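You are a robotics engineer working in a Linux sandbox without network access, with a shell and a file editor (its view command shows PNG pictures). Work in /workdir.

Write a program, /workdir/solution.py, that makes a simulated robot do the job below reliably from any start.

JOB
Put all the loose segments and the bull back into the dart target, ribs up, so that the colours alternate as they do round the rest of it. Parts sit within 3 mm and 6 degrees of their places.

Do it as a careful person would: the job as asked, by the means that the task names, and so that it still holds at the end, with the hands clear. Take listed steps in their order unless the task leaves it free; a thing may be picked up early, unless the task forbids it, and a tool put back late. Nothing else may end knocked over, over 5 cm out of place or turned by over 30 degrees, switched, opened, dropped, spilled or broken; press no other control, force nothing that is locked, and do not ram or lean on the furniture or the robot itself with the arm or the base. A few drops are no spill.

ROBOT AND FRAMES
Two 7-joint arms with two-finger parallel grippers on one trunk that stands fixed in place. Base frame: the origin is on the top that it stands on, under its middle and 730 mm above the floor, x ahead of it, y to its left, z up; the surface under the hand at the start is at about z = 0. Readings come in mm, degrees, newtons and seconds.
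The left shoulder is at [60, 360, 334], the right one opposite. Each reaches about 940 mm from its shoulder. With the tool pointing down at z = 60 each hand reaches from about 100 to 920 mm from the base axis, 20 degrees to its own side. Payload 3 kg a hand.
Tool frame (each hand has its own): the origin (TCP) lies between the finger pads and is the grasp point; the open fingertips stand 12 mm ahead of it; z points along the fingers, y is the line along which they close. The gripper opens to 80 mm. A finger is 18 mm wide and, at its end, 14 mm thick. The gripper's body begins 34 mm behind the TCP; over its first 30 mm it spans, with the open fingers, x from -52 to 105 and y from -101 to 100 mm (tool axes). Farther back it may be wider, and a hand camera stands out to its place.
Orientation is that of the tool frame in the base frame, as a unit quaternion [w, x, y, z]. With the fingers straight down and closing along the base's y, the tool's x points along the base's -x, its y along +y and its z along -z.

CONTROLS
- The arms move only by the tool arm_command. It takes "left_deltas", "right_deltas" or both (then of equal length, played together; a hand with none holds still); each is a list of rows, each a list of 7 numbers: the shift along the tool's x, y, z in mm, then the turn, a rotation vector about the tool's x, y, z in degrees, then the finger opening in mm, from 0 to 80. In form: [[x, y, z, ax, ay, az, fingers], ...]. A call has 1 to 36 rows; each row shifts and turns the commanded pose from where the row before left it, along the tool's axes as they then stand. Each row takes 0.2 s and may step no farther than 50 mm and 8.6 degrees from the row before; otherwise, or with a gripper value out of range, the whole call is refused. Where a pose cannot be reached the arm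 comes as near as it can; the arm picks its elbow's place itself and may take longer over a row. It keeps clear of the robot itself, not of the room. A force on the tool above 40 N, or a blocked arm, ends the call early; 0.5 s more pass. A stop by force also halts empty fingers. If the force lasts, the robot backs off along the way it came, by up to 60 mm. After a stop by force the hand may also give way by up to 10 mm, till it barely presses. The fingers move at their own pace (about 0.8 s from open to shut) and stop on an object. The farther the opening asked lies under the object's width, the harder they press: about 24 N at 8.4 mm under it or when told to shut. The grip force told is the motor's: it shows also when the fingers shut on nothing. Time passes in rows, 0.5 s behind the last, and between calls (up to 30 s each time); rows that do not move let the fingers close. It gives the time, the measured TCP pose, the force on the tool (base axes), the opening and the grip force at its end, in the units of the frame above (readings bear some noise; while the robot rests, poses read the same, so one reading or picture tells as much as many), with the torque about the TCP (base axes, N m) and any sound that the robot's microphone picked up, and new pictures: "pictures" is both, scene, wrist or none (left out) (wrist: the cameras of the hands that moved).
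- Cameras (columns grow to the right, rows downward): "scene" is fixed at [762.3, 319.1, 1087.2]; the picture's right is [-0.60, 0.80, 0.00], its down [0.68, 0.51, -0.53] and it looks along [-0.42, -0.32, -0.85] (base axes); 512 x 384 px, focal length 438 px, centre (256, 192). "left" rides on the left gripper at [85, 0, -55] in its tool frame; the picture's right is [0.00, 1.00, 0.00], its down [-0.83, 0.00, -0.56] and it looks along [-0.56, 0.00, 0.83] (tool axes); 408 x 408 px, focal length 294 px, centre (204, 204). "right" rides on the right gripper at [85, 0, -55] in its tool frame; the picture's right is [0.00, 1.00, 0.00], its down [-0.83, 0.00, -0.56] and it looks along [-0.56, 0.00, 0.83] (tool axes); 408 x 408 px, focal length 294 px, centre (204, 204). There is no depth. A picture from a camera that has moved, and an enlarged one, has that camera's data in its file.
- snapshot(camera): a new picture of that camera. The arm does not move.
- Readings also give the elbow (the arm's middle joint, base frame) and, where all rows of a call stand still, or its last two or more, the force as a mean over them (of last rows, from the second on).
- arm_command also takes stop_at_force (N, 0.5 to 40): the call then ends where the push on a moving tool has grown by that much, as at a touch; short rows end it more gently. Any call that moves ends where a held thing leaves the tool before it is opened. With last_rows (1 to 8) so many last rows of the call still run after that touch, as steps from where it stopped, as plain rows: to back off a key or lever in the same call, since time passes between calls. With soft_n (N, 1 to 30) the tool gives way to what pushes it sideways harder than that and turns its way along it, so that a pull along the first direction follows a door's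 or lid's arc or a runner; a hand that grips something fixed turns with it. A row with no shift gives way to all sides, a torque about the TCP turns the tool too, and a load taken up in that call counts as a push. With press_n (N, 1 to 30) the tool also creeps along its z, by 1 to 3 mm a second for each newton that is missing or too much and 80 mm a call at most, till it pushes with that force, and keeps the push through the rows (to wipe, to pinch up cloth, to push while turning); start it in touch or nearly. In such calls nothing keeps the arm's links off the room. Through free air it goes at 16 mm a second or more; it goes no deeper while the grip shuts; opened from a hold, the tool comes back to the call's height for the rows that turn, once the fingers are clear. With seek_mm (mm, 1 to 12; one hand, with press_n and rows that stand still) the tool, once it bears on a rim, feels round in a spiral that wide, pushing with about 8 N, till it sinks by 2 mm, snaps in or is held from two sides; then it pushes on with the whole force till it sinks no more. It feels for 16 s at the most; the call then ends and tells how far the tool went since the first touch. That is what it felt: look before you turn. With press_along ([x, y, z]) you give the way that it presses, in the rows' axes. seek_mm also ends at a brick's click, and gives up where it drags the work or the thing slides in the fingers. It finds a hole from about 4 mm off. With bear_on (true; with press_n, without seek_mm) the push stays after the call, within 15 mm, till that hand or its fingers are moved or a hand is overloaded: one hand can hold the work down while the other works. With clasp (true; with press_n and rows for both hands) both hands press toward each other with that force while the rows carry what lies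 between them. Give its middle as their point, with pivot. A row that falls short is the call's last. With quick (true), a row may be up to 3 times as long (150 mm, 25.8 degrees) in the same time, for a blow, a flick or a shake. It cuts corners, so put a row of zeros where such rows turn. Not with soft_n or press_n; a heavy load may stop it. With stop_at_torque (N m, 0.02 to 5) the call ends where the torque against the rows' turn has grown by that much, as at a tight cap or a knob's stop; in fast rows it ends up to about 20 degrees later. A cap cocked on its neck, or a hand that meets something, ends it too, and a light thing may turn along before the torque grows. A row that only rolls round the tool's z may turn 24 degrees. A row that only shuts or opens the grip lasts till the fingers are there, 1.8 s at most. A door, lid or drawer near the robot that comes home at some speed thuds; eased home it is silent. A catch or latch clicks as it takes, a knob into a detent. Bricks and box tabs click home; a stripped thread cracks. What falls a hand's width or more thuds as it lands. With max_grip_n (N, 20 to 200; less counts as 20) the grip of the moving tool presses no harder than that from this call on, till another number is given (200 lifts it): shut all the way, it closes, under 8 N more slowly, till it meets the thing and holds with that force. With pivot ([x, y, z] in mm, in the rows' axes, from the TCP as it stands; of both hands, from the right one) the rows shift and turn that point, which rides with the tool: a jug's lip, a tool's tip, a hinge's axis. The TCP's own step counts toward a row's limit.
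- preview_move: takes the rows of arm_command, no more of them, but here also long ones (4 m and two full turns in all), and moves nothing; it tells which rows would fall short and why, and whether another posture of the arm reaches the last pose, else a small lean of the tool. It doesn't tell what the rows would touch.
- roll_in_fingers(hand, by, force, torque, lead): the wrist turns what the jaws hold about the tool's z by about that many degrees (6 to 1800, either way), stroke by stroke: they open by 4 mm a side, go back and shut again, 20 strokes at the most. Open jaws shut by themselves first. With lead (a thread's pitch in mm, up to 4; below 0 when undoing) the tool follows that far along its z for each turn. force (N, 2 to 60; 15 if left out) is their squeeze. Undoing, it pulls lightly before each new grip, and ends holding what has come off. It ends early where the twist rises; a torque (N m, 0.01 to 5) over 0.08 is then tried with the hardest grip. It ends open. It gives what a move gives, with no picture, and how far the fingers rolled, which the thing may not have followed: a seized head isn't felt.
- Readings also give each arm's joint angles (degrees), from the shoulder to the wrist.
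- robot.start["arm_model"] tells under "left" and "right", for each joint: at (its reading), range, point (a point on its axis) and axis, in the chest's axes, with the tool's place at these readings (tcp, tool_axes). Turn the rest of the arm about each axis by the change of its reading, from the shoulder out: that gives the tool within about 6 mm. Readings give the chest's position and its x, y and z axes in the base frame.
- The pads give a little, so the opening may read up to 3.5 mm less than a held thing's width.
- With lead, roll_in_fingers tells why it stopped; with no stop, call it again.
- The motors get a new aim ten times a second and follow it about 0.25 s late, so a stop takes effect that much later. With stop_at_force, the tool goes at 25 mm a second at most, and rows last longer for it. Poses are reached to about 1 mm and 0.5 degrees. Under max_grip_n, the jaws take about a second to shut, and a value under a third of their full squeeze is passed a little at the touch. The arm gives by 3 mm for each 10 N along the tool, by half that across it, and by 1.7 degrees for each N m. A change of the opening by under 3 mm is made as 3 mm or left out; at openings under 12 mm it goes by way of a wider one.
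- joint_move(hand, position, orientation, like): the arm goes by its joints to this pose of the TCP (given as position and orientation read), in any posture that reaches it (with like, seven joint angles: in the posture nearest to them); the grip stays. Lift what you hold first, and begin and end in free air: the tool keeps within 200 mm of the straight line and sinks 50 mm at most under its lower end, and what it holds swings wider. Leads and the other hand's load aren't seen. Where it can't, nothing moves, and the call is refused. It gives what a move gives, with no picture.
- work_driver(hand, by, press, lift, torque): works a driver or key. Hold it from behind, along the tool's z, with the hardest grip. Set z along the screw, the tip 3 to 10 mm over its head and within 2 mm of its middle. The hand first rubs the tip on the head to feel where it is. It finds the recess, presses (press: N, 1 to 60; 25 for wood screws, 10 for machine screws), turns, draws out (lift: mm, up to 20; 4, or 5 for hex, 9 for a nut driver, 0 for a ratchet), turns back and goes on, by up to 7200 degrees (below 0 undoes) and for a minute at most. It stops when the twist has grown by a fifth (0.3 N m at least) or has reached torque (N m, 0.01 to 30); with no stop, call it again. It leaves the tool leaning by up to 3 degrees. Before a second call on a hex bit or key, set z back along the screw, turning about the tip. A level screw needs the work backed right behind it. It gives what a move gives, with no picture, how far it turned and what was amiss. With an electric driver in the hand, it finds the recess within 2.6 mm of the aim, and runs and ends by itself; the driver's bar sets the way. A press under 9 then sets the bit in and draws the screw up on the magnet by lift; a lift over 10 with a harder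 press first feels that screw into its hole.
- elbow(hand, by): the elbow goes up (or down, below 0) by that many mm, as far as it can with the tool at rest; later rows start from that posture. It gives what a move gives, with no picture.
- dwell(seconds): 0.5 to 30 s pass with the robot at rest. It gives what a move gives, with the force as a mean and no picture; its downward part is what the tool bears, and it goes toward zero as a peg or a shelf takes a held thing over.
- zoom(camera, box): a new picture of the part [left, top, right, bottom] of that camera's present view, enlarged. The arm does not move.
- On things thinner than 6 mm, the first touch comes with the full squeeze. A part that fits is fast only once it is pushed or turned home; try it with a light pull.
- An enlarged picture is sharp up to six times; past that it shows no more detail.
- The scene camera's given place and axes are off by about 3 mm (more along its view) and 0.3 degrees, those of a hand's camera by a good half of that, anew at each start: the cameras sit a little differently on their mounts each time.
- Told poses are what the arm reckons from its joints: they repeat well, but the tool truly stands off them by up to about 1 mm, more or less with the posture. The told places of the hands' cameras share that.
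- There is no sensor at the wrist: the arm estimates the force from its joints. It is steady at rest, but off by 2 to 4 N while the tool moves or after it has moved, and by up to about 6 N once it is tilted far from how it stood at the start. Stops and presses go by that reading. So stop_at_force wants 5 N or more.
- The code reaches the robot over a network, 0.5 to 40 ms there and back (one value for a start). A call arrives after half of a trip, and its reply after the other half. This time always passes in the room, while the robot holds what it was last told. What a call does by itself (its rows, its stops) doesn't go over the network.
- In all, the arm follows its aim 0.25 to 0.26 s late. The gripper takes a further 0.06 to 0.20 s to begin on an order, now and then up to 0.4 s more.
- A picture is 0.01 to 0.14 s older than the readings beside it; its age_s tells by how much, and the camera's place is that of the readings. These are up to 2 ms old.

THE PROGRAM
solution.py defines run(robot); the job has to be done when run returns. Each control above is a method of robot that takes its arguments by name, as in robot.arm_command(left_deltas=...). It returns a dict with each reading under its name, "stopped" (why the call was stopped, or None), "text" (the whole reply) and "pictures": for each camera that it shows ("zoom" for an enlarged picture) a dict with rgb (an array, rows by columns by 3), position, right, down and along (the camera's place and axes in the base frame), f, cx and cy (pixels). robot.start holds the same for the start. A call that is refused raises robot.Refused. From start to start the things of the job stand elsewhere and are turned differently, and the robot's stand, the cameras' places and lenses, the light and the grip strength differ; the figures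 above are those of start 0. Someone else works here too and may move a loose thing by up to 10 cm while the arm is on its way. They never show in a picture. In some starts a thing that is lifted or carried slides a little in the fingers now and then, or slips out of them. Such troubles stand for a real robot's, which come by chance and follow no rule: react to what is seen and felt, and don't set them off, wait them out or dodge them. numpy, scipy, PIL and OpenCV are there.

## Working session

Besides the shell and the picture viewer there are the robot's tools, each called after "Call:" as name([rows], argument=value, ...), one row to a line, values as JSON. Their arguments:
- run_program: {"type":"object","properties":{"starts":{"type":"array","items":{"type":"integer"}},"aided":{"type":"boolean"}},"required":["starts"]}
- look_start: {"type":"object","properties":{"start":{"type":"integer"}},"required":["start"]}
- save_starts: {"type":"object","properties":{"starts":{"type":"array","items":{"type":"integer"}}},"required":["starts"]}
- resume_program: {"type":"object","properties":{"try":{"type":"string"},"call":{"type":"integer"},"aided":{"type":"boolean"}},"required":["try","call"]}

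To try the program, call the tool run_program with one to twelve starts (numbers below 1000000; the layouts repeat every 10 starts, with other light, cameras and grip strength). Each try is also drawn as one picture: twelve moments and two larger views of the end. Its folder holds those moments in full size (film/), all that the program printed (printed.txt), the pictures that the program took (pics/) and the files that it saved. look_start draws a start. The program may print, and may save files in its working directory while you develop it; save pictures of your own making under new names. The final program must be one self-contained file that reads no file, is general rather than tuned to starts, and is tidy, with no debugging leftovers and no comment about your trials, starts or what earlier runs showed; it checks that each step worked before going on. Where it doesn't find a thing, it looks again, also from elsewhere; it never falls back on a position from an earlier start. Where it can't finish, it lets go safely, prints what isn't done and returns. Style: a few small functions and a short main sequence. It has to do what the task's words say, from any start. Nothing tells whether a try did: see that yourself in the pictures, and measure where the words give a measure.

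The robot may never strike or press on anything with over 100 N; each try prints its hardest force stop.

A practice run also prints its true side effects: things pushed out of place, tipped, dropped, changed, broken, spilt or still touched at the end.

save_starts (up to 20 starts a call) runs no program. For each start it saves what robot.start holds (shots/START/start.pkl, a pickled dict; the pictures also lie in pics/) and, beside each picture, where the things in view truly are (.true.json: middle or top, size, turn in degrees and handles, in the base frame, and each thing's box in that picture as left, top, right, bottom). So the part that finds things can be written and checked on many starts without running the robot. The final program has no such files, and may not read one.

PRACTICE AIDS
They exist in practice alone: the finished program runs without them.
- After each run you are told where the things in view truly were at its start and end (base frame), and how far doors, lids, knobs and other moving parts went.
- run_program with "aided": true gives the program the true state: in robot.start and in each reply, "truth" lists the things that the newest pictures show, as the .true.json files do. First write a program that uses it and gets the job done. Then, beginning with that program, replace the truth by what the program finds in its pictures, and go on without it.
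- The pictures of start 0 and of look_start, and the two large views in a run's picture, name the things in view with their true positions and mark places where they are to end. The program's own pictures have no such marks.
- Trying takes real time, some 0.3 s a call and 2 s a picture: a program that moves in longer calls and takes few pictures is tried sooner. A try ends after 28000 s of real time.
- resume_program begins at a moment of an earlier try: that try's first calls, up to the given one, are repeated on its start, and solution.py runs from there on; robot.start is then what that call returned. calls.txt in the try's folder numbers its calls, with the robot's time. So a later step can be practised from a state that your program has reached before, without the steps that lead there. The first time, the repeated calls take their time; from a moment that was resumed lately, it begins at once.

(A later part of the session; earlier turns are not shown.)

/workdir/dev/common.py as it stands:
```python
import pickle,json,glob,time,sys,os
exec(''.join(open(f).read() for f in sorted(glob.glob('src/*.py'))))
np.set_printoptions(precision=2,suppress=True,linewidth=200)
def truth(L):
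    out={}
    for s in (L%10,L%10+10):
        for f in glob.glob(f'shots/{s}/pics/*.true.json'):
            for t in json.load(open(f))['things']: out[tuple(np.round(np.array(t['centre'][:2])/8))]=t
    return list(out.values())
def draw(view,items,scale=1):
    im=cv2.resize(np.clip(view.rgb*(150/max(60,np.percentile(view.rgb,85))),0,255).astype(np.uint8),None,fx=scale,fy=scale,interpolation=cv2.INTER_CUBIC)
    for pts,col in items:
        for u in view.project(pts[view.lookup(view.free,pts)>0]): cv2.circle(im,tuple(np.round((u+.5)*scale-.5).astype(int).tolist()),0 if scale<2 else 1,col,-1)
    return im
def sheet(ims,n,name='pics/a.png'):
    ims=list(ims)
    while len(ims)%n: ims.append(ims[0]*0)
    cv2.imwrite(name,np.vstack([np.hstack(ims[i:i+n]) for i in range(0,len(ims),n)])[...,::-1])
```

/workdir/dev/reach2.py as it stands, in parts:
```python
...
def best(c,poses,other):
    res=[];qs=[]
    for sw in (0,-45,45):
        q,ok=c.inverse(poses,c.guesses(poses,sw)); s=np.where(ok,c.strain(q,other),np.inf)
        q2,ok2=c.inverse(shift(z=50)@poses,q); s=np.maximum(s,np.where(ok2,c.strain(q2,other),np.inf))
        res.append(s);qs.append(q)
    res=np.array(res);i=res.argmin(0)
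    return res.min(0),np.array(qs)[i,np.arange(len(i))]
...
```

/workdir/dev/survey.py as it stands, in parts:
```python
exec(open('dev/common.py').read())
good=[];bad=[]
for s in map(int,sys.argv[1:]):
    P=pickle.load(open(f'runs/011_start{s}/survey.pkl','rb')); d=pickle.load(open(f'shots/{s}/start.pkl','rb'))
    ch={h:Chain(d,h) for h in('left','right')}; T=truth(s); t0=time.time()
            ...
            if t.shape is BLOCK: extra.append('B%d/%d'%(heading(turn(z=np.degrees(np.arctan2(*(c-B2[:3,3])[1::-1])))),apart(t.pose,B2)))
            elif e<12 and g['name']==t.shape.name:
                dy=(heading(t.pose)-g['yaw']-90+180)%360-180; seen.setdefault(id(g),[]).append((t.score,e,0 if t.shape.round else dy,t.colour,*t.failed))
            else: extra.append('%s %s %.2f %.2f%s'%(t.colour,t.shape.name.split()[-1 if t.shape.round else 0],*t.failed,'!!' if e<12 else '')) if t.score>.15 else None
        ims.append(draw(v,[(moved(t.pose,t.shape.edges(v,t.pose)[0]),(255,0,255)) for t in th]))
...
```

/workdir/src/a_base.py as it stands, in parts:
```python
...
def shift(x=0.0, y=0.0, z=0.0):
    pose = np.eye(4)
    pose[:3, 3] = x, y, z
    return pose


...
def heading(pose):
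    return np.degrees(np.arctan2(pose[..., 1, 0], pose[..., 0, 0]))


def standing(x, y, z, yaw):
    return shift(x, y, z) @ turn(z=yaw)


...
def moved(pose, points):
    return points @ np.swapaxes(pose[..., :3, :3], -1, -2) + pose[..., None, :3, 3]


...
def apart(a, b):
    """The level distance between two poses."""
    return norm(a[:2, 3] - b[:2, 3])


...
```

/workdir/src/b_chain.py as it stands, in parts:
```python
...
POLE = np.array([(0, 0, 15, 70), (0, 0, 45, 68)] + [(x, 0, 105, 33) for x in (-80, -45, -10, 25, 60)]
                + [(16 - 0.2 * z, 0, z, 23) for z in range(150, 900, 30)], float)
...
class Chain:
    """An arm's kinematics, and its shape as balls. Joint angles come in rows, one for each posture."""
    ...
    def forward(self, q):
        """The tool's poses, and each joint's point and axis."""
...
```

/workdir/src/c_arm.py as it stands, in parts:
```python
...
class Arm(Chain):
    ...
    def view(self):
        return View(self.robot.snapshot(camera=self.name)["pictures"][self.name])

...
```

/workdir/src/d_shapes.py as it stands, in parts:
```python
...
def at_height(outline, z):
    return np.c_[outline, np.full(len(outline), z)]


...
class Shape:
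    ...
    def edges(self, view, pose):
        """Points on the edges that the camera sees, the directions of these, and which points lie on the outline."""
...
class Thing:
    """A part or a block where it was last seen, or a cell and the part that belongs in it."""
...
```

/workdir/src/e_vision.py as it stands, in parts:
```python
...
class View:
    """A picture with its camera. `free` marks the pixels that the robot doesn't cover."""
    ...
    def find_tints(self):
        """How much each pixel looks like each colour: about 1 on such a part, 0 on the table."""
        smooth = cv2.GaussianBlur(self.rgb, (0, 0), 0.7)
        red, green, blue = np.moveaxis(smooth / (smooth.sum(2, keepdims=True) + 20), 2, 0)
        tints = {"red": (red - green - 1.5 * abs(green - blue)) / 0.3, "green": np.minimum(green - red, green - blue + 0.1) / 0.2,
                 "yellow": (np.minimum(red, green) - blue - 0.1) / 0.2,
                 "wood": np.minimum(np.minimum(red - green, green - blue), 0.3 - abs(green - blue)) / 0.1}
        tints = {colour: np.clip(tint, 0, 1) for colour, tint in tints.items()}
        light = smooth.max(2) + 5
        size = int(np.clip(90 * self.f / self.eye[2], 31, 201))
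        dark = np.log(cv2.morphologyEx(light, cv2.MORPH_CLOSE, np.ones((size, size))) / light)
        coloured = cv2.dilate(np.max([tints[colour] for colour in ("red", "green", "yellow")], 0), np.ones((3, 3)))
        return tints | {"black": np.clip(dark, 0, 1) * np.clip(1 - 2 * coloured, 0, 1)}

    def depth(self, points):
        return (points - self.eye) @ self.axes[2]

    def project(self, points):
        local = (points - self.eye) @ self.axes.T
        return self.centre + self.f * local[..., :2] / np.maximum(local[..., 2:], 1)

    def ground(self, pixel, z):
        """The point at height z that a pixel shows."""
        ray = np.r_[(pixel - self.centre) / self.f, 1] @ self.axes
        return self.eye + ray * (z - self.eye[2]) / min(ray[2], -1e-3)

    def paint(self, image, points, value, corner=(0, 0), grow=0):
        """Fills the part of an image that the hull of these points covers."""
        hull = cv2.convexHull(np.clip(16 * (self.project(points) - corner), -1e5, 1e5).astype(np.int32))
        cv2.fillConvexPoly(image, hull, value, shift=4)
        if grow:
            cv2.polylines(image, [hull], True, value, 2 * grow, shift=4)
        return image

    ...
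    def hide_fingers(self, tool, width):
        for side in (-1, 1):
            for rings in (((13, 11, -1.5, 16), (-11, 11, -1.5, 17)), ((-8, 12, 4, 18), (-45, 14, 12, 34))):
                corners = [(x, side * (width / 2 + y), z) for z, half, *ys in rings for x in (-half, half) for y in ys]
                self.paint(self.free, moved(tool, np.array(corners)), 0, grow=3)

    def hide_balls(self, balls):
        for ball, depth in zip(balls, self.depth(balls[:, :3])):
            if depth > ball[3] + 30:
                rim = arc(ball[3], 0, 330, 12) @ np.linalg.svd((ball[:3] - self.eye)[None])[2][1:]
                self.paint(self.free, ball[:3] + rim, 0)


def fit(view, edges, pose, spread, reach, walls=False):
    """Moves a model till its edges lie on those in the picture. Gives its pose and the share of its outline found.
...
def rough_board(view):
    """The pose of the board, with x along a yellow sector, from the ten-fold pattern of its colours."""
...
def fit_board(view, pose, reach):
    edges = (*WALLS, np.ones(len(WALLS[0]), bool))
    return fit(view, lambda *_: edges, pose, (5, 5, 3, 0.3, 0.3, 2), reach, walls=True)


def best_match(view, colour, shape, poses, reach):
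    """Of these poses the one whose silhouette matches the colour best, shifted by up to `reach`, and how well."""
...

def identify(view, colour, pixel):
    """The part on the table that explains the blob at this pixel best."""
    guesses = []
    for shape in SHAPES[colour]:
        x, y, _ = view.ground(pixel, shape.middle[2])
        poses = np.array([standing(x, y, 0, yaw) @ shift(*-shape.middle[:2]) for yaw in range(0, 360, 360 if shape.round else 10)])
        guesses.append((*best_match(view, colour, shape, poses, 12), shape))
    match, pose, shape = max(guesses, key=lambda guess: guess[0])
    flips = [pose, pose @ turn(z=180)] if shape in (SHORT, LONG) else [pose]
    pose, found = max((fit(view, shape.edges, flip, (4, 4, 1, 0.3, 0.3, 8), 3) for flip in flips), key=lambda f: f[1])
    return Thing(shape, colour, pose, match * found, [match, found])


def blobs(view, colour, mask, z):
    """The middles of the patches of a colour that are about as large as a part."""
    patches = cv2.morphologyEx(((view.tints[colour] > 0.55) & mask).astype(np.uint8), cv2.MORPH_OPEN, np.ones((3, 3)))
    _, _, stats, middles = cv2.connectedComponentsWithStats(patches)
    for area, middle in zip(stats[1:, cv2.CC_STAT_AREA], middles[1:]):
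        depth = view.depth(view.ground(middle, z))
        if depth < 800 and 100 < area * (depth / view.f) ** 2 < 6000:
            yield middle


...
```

View /workdir/pics/a.png

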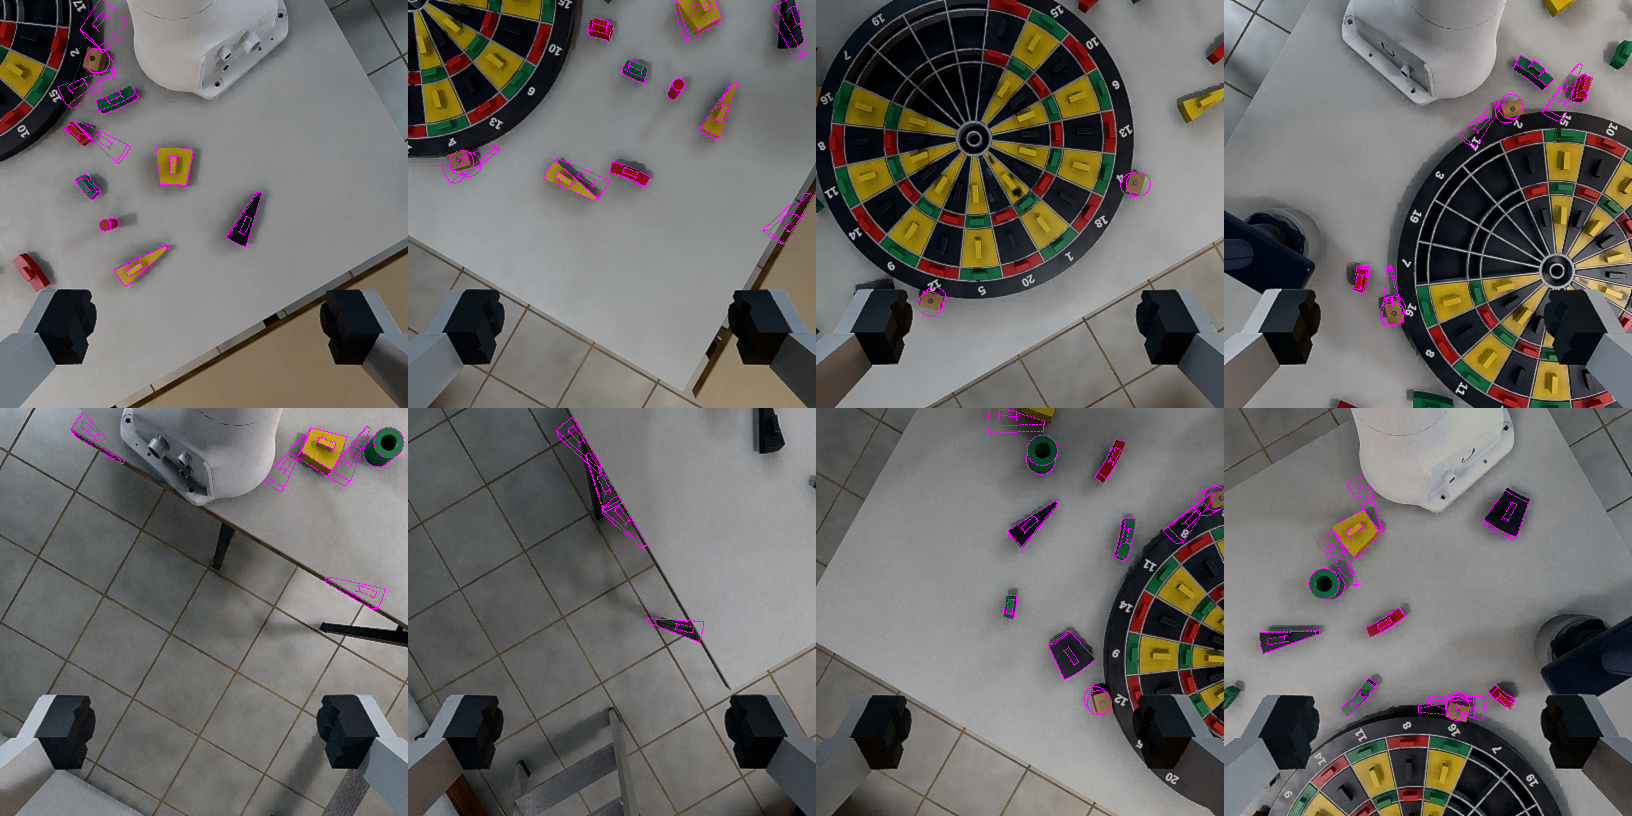

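```bash
cd /workdir; python - <<'E'
import re
s=open('src/e_vision.py').read()
a=s.index('def identify('); b=s.index('def blobs(')
s=s[:a]+'''def contrast(view, colour, shape, pose):
    """How much more a part's silhouette shows of its colour than the band round it."""
    zones, scale = np.zeros_like(view.free), view.f / view.depth(pose[:3, 3])
    for zone, grow in ((1, int(4 * scale) + 2), (2, 0)):
        for corners in shape.corners:
            view.paint(zones, moved(pose, corners), zone, grow=grow)
    band, inside = (view.tints[colour][zones * view.free == zone] for zone in (1, 2))
    return inside.mean() - band.mean() if len(band) and len(inside) else 0.0


def identify(view, colour, pixel):
    """The part on the table that explains the blob at this pixel best."""
    guesses, parts = [], []
    for shape in SHAPES[colour]:
        x, y, _ = view.ground(pixel, shape.middle[2])
        for yaws in [[0]] if shape.round else np.arange(0, 360, 10).reshape(6, -1):
            poses = np.array([standing(x, y, 0, yaw) @ shift(*-shape.middle[:2]) for yaw in yaws])
            guesses.append((*best_match(view, colour, shape, poses, 12), shape))
    for _, pose, shape in sorted(guesses, key=lambda guess: -guess[0])[:5]:
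        pose, found = fit(view, shape.edges, pose, (4, 4, 1, 0.3, 0.3, 8), 3)
        parts.append(Thing(shape, colour, pose, found * contrast(view, colour, shape, pose), [contrast(view, colour, shape, pose), found]))
    return max(parts, key=lambda part: part.score)


'''+s[b:]
open('src/e_vision.py','w').write(s)
s=open('dev/survey.py').read()
s=s.replace("g['name']==t.shape.name","g['name'].split()[-1 if t.shape.round else 0] in t.shape.name")
open('dev/survey.py','w').write(s)
E
python - <<'E'
import json,glob
for f in glob.glob('/workdir/shots/0/pics/*scene*.true.json'):
    print(set(t['name'] for t in json.load(open(f))['things']))
E
(python dev/survey.py 10 11 12 13 14 >/tmp/a & python dev/survey.py 15 16 17 18 19 >/tmp/b; wait); cat /tmp/a /tmp/b
```

```text
{'short ring segment', 'long ring segment', 'narrow segment', 'wide segment'}
10 [ 398. -201.] 1831 [ 398. -192.] 3582 [ 397.85 -192.21   -0.73] [-0.03  0.21  8.98] 0.56
  found 16 min score 0.23 max e 8.1 yaw errs [1, 1, 95] worst [0.26 0.46] 14.6s
   [] ['yellow narrow 0.32 0.50', 'red plug 0.84 0.81', 'red plug 0.79 0.88', 'red plug 0.81 0.88', 'green short 0.46 0.83!!', 'green ring 0.77 0.82'] [] 11
11 [ 338. -132.] 2944 [ 347. -138.] 3704 [ 347.51 -137.63    2.77] [0.03 0.18 8.97] 0.62
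  found 17 min score 0.37 max e 4.8 yaw errs [1, 1, 4] worst [0.53 0.69] 15.8s
   [] ['red short 0.73 0.69', 'red plug 0.84 0.71', 'red plug 0.80 0.74', 'black narrow 0.56 0.80'] [] 8
12 [ 392. -183.] 3438 [ 401. -192.] 3678 [ 400.89 -191.72   -2.3 ] [-0.13 -0.08  9.1 ] 0.67
  found 16 min score 0.34 max e 3.9 yaw errs [0, 0, 1] worst [0.4  0.74] 17.9s
   [] ['red plug 0.77 0.77', 'green short 0.38 0.68', 'green short 0.46 0.78', 'green ring 0.78 0.93', 'black narrow 0.31 0.66', 'green short 0.74 0.74!!'] [] 11
13 [ 359. -141.] 3462 [ 347. -138.] 3701 [ 347.74 -138.67   -2.92] [-0.05  0.09  8.99] 0.67
  found 17 min score 0.34 max e 4.1 yaw errs [0, 1, 3] worst [0.45 0.61] 16.2s
   [] ['black wide 0.39 0.45', 'black narrow 0.29 0.53', 'black narrow 0.33 0.48', 'red plug 0.81 0.74', 'red short 0.70 0.76', 'black narrow 0.37 0.49'] [] 9
14 [ 392. -183.] 3383 [ 401. -189.] 3595 [ 399.73 -188.69    0.04] [0.12 0.12 9.04] 0.48
  found 16 min score 0.26 max e 8.8 yaw errs [4, 98, 98] worst [0.45 0.57] 15.2s
   [] ['yellow narrow 0.32 0.51', 'red plug 0.80 0.56', 'yellow narrow 0.66 0.50', 'green short 0.73 0.90!!', 'red plug 0.80 0.67', 'green ring 0.77 0.65', 'green short 0.46 0.53', 'green ring 0.81 0.65'] [] 11
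15 [347. 156.] 3266 [350. 159.] 3699 [351.13 160.13   1.43] [-0.06  0.1   8.95] 0.71
  found 16 min score 0.27 max e 5.3 yaw errs [2, 3, 100] worst [0.43 0.61] 15.7s
   [] ['red plug 0.77 0.90', 'red plug 0.81 0.75', 'green ring 0.86 0.76', 'black narrow 0.44 0.51', 'green ring 0.85 0.83', 'green ring 0.83 0.91'] [] 9
16 [ 389. -186.] 3566 [ 401. -192.] 3705 [ 400.94 -190.72   -2.16] [-0.04  0.08  8.99] 0.77
  found 16 min score 0.27 max e 2.4 yaw errs [1, 1, 1] worst [0.49 0.45] 16.4s
   [] ['yellow narrow 0.32 0.54', 'red plug 0.81 0.67!!', 'red plug 0.80 0.52', 'red plug 0.78 0.64', 'red plug 0.81 0.75'] [] 12
17 [ 350. -195.] 3121 [ 350. -189.] 3693 [ 350.03 -188.53    1.42] [0.17 0.01 9.03] 0.72
  found 16 min score 0.37 max e 4.0 yaw errs [1, 1, 2] worst [0.58 0.63] 14.5s
   [] ['yellow narrow 0.42 0.43', 'black narrow 0.29 0.52', 'red plug 0.74 0.68', 'black narrow 0.37 0.67', 'black wide 0.46 0.43', 'green ring 0.81 0.94', 'green short 0.35 0.74', 'green ring 0.88 0.79', 'black narrow 0.31 0.61'] [] 9
18 [401. -81.] 2500 [398. -90.] 3398 [398.9  -91.17   2.07] [-0.01  0.09  8.93] 0.85
  found 16 min score 0.33 max e 4.2 yaw errs [0, 2, 2] worst [0.35 0.54] 14.9s
   [] ['black narrow 0.33 0.48', 'black narrow 0.41 0.56', 'green short 0.44 0.52', 'red short 0.70 0.76!!', 'black wide 0.42 0.44', 'red plug 0.73 0.87', 'green ring 0.78 0.76', 'black narrow 0.47 0.68'] [] 9
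19 [ 395. -195.] 3452 [ 398. -192.] 3712 [ 398.9  -192.01    1.15] [-0.2   0.    8.91] 0.75
  found 16 min score 0.40 max e 8.4 yaw errs [0, 1, 2] worst [0.42 0.56] 16.5s
   [] ['red plug 0.77 0.91', 'red short 0.66 0.79!!', 'green ring 0.77 0.85', 'black narrow 0.32 0.58', 'black narrow 0.32 0.48'] [] 11
```

```bash
cd /workdir; python dev/survey.py 14 >/dev/null; cp pics/a.png pics/b.png; python dev/survey.py 10 > /dev/null
```

```text
(no output)
```

View /workdir/pics/b.png

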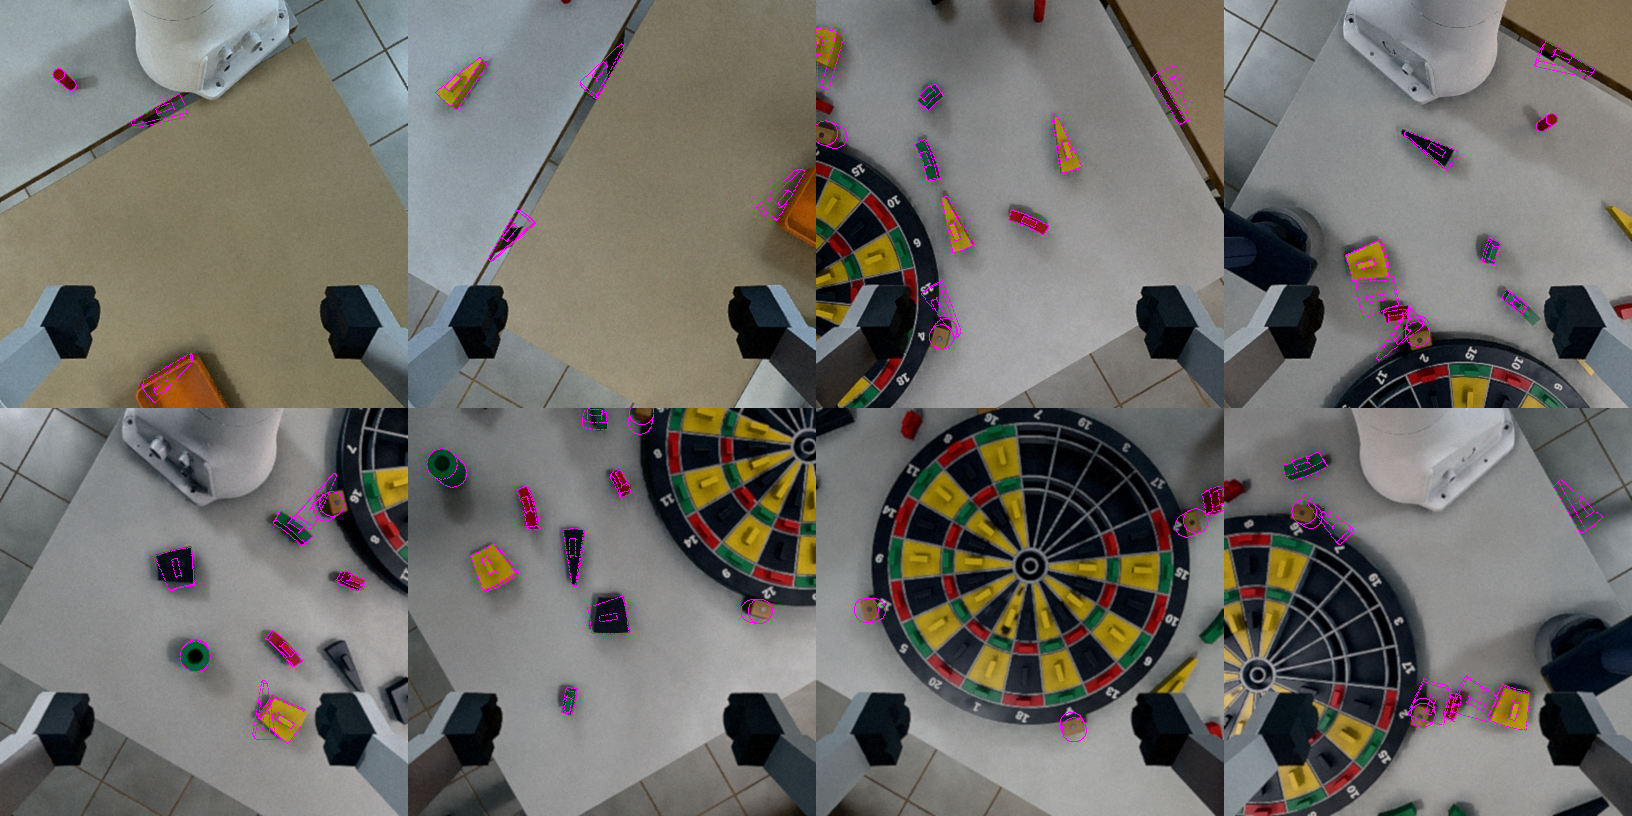

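```bash
cd /workdir; python - <<'E'
s=open('src/e_vision.py').read()
a=s.index('def identify(')
s=s[:a]+'''def identify(view, colour, pixel):
    """The part on the table that explains the blob at this pixel best."""
    guesses, parts = [], []
    for shape in SHAPES[colour]:
        x, y, _ = view.ground(pixel, shape.middle[2])
        for yaws in [[0]] if shape.round else np.arange(0, 360, 10).reshape(6, -1):
            poses = np.array([standing(x, y, 0, yaw) @ shift(*-shape.middle[:2]) for yaw in yaws])
            guesses.append((*best_match(view, colour, shape, poses, 12), shape))
    best = max(guess[0] for guess in guesses)
    for match, pose, shape in guesses:
        if match > max(0.9 * best, 0.5):
            pose, found = fit(view, shape.edges, pose, (2, 2, 1, 0.3, 0.3, 5), 2)
            match = best_match(view, colour, shape, pose[None], 1)[0]
            parts.append(Thing(shape, colour, pose, match ** 2 * np.sqrt(found) * contrast(view, colour, shape, pose), [match, contrast(view, colour, shape, pose), found]))
    return max(parts, key=lambda part: part.score, default=None)


def blobs(view, colour, cut, z):
    """The middles of the patches of a colour that are about as large as a part and don't reach into `cut`."""
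    patches = cv2.morphologyEx((view.tints[colour] > 0.55) * view.free, cv2.MORPH_OPEN, np.ones((3, 3)))
    count, labels, stats, middles = cv2.connectedComponentsWithStats(patches)
    for label in set(range(1, count)) - set(labels[cut]):
        depth = view.depth(view.ground(middles[label], z))
        if depth < 800 and 100 < stats[label, cv2.CC_STAT_AREA] * (depth / view.f) ** 2 < 6000:
            yield middles[label]


def things_on_table(view, board):
    """The loose parts that a view shows whole, and the blocks round the board."""
    free = view.free.copy()
    cut = cv2.erode(free, np.ones((3, 3)), borderValue=0) == 0
    view.paint(view.free, moved(board, np.vstack([at_height(arc(RIM, 0, 355, 72), z) for z in (0, WALL_TOP)])), 0, grow=2)
    blocks = [Thing(BLOCK, "wood", shift(*view.ground(pixel, 18)[:2]), 1) for pixel in blobs(view, "wood", cut, 18)]
    parts = [identify(view, colour, pixel) for colour in SHAPES for pixel in blobs(view, colour, cut, 13)]
    view.free = free
    return ([block for block in blocks if apart(block.pose, board) < RIM + 25]
            + [part for part in parts if part and part.score > 0.05])
'''
open('src/e_vision.py','w').write(s)
s=open('dev/survey.py').read()
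s=s.replace("'%s %s %.2f %.2f%s'%(t.colour,t.shape.name.split()[-1 if t.shape.round else 0],*t.failed,'!!' if e<12 else '')) if t.score>.15 else None","'%s %s %.2f(%.2f %.2f %.2f)@%d,%d%s'%(t.colour,t.shape.name.split()[-1 if t.shape.round else 0],t.score,*t.failed,*c[:2],'!!' if e<12 else '')) if not (t.shape.round and t.score>.3 and e>12) else None")
open('dev/survey.py','w').write(s)
E
export OMP_NUM_THREADS=1 OPENBLAS_NUM_THREADS=1; (python dev/survey.py 10 11 12 13 14 >/tmp/a & python dev/survey.py 15 16 17 18 19 >/tmp/b; wait); cat /tmp/a /tmp/b | grep -v '^1'
```

```text
  found 16 min score 0.07 max e 8.2 yaw errs [2, 95, 162] worst [0.59 0.26 0.46] 6.4s
   [] ['green short 0.22(0.73 0.46 0.81)@393,-506!!', 'black narrow 0.07(0.66 0.24 0.46)@206,-57', 'red plug 0.55(0.94 0.80 0.62)@236,107!!'] [] 9
  found 17 min score 0.24 max e 4.8 yaw errs [1, 1, 1] worst [0.69 0.58 0.67] 6.6s
   [] ['black narrow 0.06(0.52 0.30 0.47)@523,480', 'black narrow 0.09(0.70 0.33 0.34)@136,-45', 'black narrow 0.16(0.79 0.36 0.52)@432,-754', 'black narrow 0.40(0.90 0.56 0.78)@144,-39'] [] 8
  found 16 min score 0.20 max e 2.6 yaw errs [1, 1, 1] worst [0.57 0.4  0.71] 7.7s
   [] ['black narrow 0.05(0.57 0.27 0.38)@211,-56', 'green short 0.10(0.56 0.40 0.63)@365,-479', 'black narrow 0.10(0.71 0.32 0.36)@265,-378', 'black narrow 0.07(0.61 0.29 0.39)@207,-58'] [] 9
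  found 17 min score 0.19 max e 4.2 yaw errs [0, 0, 3] worst [0.6  0.46 0.61] 7.5s
   [] ['black narrow 0.07(0.54 0.33 0.48)@525,481', 'black narrow 0.10(0.74 0.34 0.31)@138,-49'] [] 8
  found 16 min score 0.12 max e 10.7 yaw errs [1, 98, 176] worst [0.6  0.45 0.58] 5.4s
   [] ['black wide 0.07(0.60 0.27 0.53)@348,-548'] [] 9
  found 16 min score 0.12 max e 6.0 yaw errs [2, 3, 100] worst [0.6  0.46 0.58] 5.8s
   [] ['black narrow 0.06(0.57 0.32 0.35)@161,298'] [] 8
  found 16 min score 0.17 max e 2.7 yaw errs [0, 1, 176] worst [0.67 0.48 0.45] 5.5s
   [] ['black narrow 0.07(0.62 0.25 0.56)@258,843', 'red plug 0.54(0.90 0.81 0.67)@132,72!!', 'black narrow 0.07(0.68 0.26 0.39)@266,-377', 'black narrow 0.06(0.58 0.24 0.62)@618,-806'] [] 10
  found 16 min score 0.35 max e 4.0 yaw errs [1, 1, 1] worst [0.67 0.51 0.81] 5.0s
   [] ['black narrow 0.05(0.52 0.33 0.34)@206,800', 'black narrow 0.05(0.51 0.29 0.51)@293,430', 'black narrow 0.05(0.52 0.28 0.45)@342,430', 'green short 0.13(0.61 0.41 0.68)@374,-466', 'black narrow 0.07(0.59 0.31 0.41)@158,-323', 'black narrow 0.05(0.59 0.21 0.46)@123,-236', 'black narrow 0.08(0.67 0.26 0.47)@120,-218', 'black narrow 0.14(0.75 0.31 0.61)@132,-117'] [] 8
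  found 16 min score 0.25 max e 4.2 yaw errs [1, 1, 2] worst [0.55 0.35 0.53] 6.5s
   [] ['black narrow 0.07(0.55 0.32 0.48)@162,532', 'black narrow 0.06(0.58 0.26 0.48)@351,531', 'black narrow 0.07(0.60 0.30 0.46)@360,530', 'black narrow 0.07(0.65 0.33 0.23)@174,-29', 'yellow narrow 0.06(0.52 0.33 0.44)@351,-543', 'black narrow 0.26(0.83 0.46 0.69)@176,-38'] [] 8
  found 16 min score 0.29 max e 8.3 yaw errs [0, 0, 0] worst [0.65 0.38 0.79] 7.2s
   [] ['black narrow 0.08(0.70 0.26 0.39)@263,-377', 'black narrow 0.09(0.69 0.27 0.47)@169,-206', 'black narrow 0.14(0.78 0.32 0.56)@172,-156', 'black narrow 0.09(0.64 0.33 0.45)@209,-53'] [] 9
```

```bash
cd /workdir; cat > dev/crops.py <<'E'
exec(open('dev/common.py').read())
ims=[]
for s in map(int,sys.argv[1:]):
    P=pickle.load(open(f'runs/011_start{s}/survey.pkl','rb')); d=pickle.load(open(f'shots/{s}/start.pkl','rb'))
    ch={h:Chain(d,h) for h in('left','right')}; T=truth(s)
    B,m=rough_board(View(P.pop('scene')[0])); views={}
    for k,(p,ql,qr) in P.items():
        v=View(p); h='left' if k[1]>0 else 'right'; v.hide_fingers(ch[h].forward(ql if h=='left' else qr)[0][0],80)
        v.hide_balls(np.vstack([ch['left'].foot,ch['right'].foot,POLE])); views[k]=v
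    v=views[460,170 if B[1,3]>0 else -170]; B1,m1=rough_board(v); B2,sc=fit_board(v,B1,4)
    for k,v in views.items():
        for t in things_on_table(v,B2):
            if t.shape is BLOCK: continue
            c=moved(t.pose,t.shape.middle[None])[0]; g=min(T,key=lambda g:norm(c[:2]-g['centre'][:2])); e=norm(c[:2]-g['centre'][:2])
            true=e<12 and g['name']==t.shape.name
            dy=(heading(t.pose)-g['yaw']-90+180)%360-180
            if (true and (t.score<.22 or abs(dy)>8)) or (not true and t.score>.13 and not t.shape.round):
                u=v.project(c); cr=lambda im:cv2.resize(cv2.getRectSubPix(im,(68,68),tuple(u)),None,fx=3,fy=3,interpolation=cv2.INTER_CUBIC)
                a=cr(draw(v,[])); b=cr((np.dstack([v.tints[t.colour]*v.free]*3)*255).astype(np.uint8))
                for p in v.project(moved(t.pose,t.shape.edges(v,t.pose)[0])): cv2.circle(b,tuple(np.round((p-u+34)*3-.5).astype(int).tolist()),1,(255,0,255),-1)
                cv2.putText(a,'%d %s %.2f %d'%(s,'T' if true else 'F',t.score,dy),(2,14),0,.5,(0,255,255),1)
                ims.append(np.hstack([a,b]))
sheet(ims[:24],4)
E
export OMP_NUM_THREADS=1 OPENBLAS_NUM_THREADS=1; python dev/crops.py 10 11 14 15 16 18 19
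```

```text
(no output)
```

View /workdir/pics/a.png

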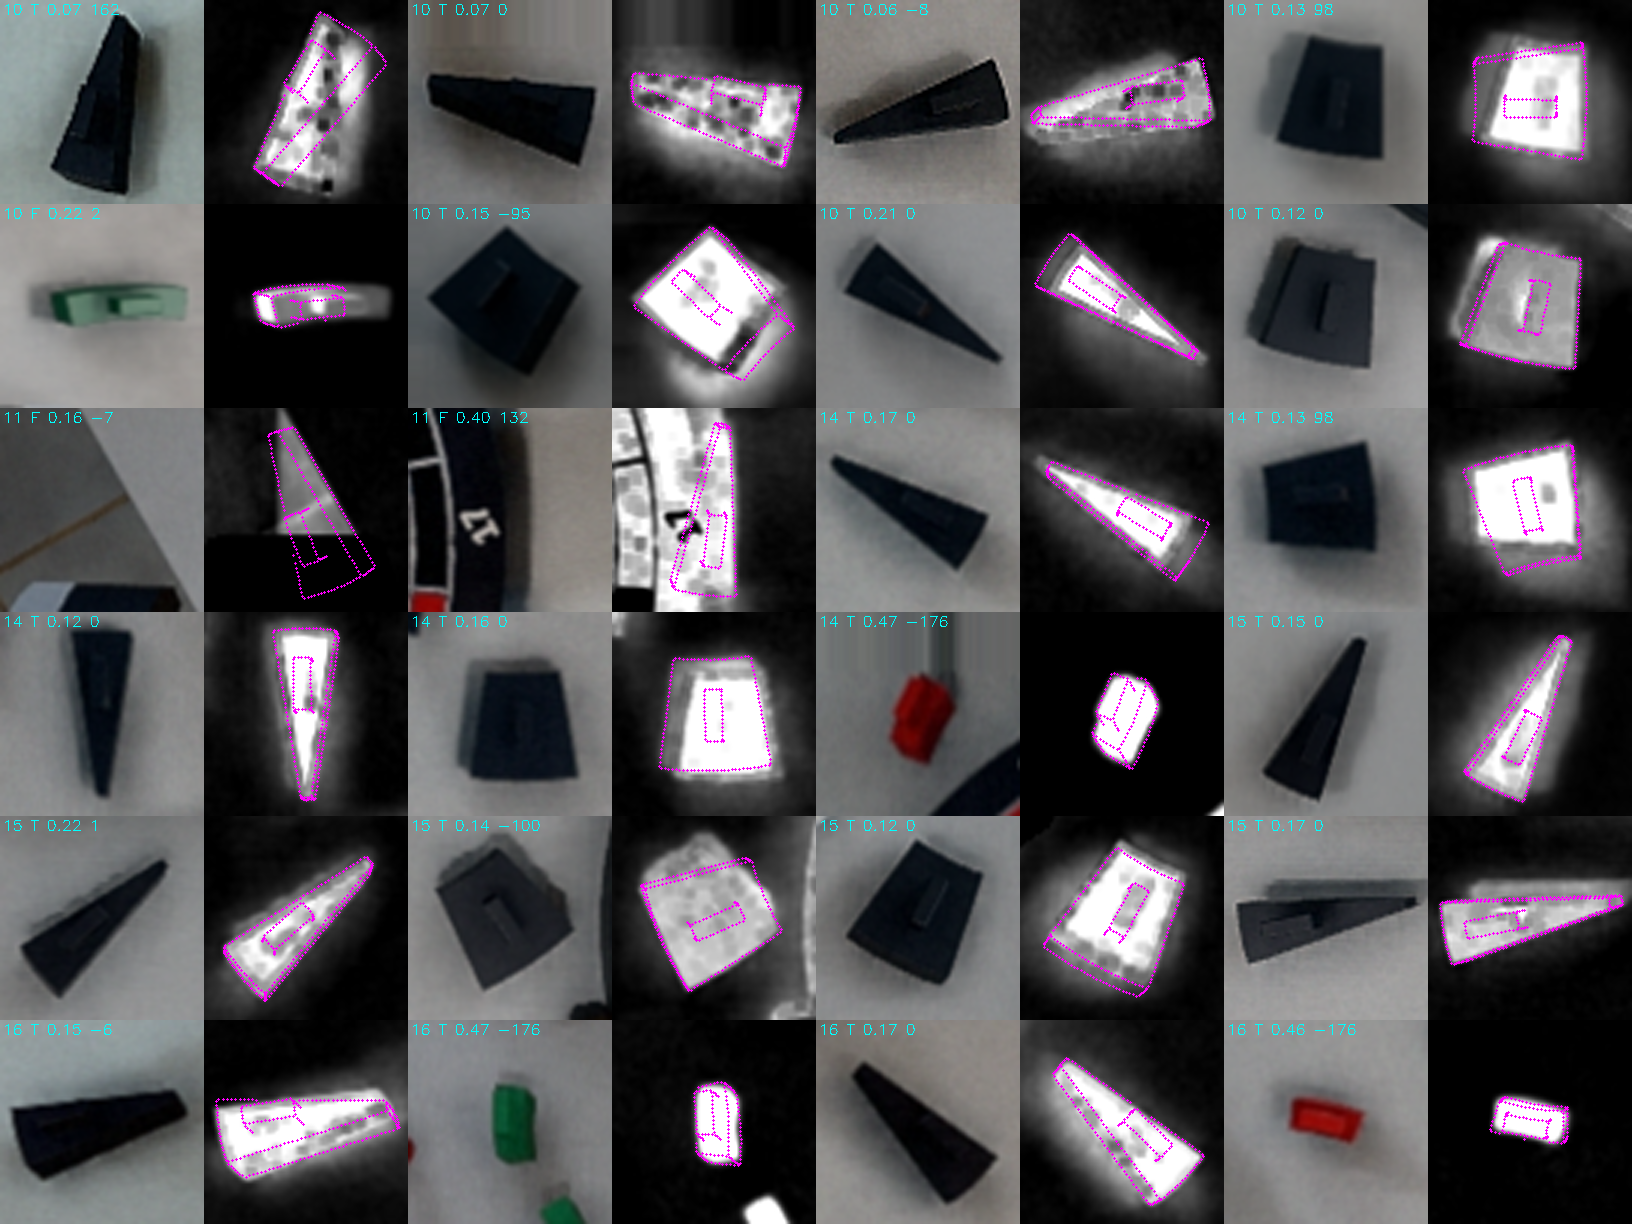

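```bash
cd /workdir; python - <<'E'
s=open('src/e_vision.py').read()
a=s.index('        smooth = cv2.GaussianBlur(self.rgb, (0, 0), 0.7)'); b=s.index('    def depth(')
s=s[:a]+'''        smooth = cv2.GaussianBlur(self.rgb, (0, 0), 0.7)
        red, green, blue = np.moveaxis(smooth / (smooth.sum(2, keepdims=True) + 50), 2, 0)
        tints = {"red": (red - green - 1.5 * abs(green - blue)) / 0.18,
                 "green": (np.minimum(green - red, 3 * (green - blue) + 0.06) - 0.02) / 0.08,
                 "yellow": (np.minimum(red, green) - blue - 0.09) / 0.14,
                 "wood": np.minimum(np.minimum(red - green, green - blue), 0.26 - abs(green - blue)) / 0.08}
        coloured = cv2.dilate(np.max([tints[colour] for colour in ("red", "green", "yellow")], 0), np.ones((3, 3)))
        light = smooth.mean(2) + 8
        size = int(np.clip(90 * self.f / self.eye[2], 31, 201))
        dark = np.log(cv2.morphologyEx(light, cv2.MORPH_CLOSE, np.ones((size, size))) / light)
        black = np.clip((dark - 0.35) / 0.6, 0, 1.6) * np.clip(2.5 - 2 * coloured, 0, 1)
        return {colour: np.clip(tint, 0, 1) for colour, tint in tints.items()} | {"black": black}

'''+s[b:]
s=s.replace("(view.tints[colour] > 0.55)","(view.tints[colour] > 0.5)")
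s=s.replace("return inside.mean() - band.mean() if","return (inside.mean() - band.mean()) / max(inside.mean(), 1) if")
open('src/e_vision.py','w').write(s)
E
export OMP_NUM_THREADS=1 OPENBLAS_NUM_THREADS=1; (python dev/survey.py 10 11 12 13 14 >/tmp/a & python dev/survey.py 15 16 17 18 19 >/tmp/b; wait); cat /tmp/a /tmp/b | grep -v '^1';  python dev/crops.py 10 11 12 13 14 15 16 17 18 19
```

```text
  found 16 min score 0.41 max e 3.0 yaw errs [1, 1, 2] worst [0.77 0.76 0.83] 4.2s
   [] ['black narrow 0.08(0.51 0.55 0.32)@288,432', 'black narrow 0.12(0.57 0.52 0.49)@565,434', 'green short 0.34(0.75 0.67 0.84)@393,-506!!', 'black narrow 0.09(0.53 0.58 0.28)@216,-40', 'red plug 0.57(0.95 0.82 0.62)@236,106!!'] [] 9
  found 17 min score 0.39 max e 4.6 yaw errs [1, 1, 1] worst [0.76 0.75 0.38] 4.6s
   [] ['black narrow 0.13(0.57 0.66 0.35)@295,478', 'black narrow 0.06(0.52 0.31 0.55)@513,480', 'black narrow 0.07(0.56 0.36 0.36)@591,-779', 'black wide 0.15(0.64 0.49 0.58)@130,-138'] [] 8
  found 16 min score 0.31 max e 7.6 yaw errs [1, 1, 100] worst [0.73 0.77 0.56] 5.8s
   [] ['black narrow 0.17(0.57 0.70 0.53)@278,431', 'black narrow 0.12(0.57 0.54 0.49)@569,431', 'black narrow 0.17(0.76 0.46 0.43)@186,-129'] [] 9
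  found 17 min score 0.52 max e 4.1 yaw errs [0, 0, 3] worst [0.54 0.67 0.57] 4.4s
   [] ['black narrow 0.14(0.57 0.69 0.37)@297,478', 'black narrow 0.08(0.55 0.37 0.54)@514,481', 'black narrow 0.22(0.76 0.49 0.59)@131,-74'] [] 8
  found 16 min score 0.48 max e 3.6 yaw errs [1, 1, 179] worst [0.79 0.83 0.53] 4.5s
   [] ['black narrow 0.15(0.55 0.70 0.51)@278,436', 'black narrow 0.12(0.57 0.53 0.47)@566,436', 'black narrow 0.09(0.64 0.30 0.51)@169,-173', 'black narrow 0.09(0.51 0.72 0.25)@216,-33'] [] 9
  found 16 min score 0.51 max e 2.3 yaw errs [1, 1, 1] worst [0.82 0.79 0.85] 4.6s
   [] ['black narrow 0.06(0.54 0.31 0.46)@449,483', 'black narrow 0.14(0.56 0.72 0.41)@124,-480', 'black narrow 0.15(0.57 0.60 0.59)@277,-467', 'black narrow 0.20(0.57 0.89 0.48)@525,-472', 'black narrow 0.23(0.68 0.72 0.51)@205,-20', 'black narrow 0.16(0.59 0.63 0.50)@209,-23'] [] 8
  found 16 min score 0.44 max e 3.3 yaw errs [1, 1, 176] worst [0.76 0.86 0.61] 4.5s
   [] ['black narrow 0.07(0.51 0.42 0.45)@137,437', 'black narrow 0.06(0.60 0.26 0.42)@260,811', 'black narrow 0.13(0.53 0.63 0.49)@282,434', 'black narrow 0.11(0.57 0.49 0.50)@566,434', 'black narrow 0.09(0.58 0.36 0.56)@255,-12', 'red plug 0.58(0.93 0.84 0.66)@132,73!!', 'black narrow 0.07(0.61 0.26 0.49)@170,-169', 'black narrow 0.11(0.57 0.65 0.28)@220,-37'] [] 9
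  found 16 min score 0.46 max e 4.0 yaw errs [1, 1, 2] worst [0.76 0.77 0.69] 3.9s
   [] ['black narrow 0.11(0.63 0.44 0.45)@209,801', 'black narrow 0.07(0.54 0.35 0.49)@528,430', 'black narrow 0.14(0.60 0.58 0.42)@162,-329', 'black narrow 0.15(0.69 0.44 0.51)@120,-172', 'black narrow 0.15(0.61 0.65 0.36)@169,-41'] [] 8
  found 16 min score 0.42 max e 4.3 yaw errs [1, 1, 2] worst [0.77 0.79 0.67] 4.2s
   [] ['black narrow 0.19(0.60 0.74 0.50)@369,529', 'black narrow 0.14(0.71 0.50 0.32)@177,-30', 'black narrow 0.10(0.62 0.38 0.52)@245,-263', 'black narrow 0.05(0.56 0.27 0.42)@211,-230', 'black narrow 0.32(0.79 0.67 0.59)@173,-53'] [] 8
  found 16 min score 0.35 max e 6.9 yaw errs [0, 1, 98] worst [0.76 0.77 0.59] 5.3s
   [] ['black narrow 0.16(0.54 0.76 0.52)@272,433', 'black narrow 0.11(0.55 0.50 0.51)@564,432', 'black narrow 0.12(0.69 0.36 0.50)@170,-181', 'black narrow 0.10(0.54 0.63 0.31)@219,-36'] [] 9
```

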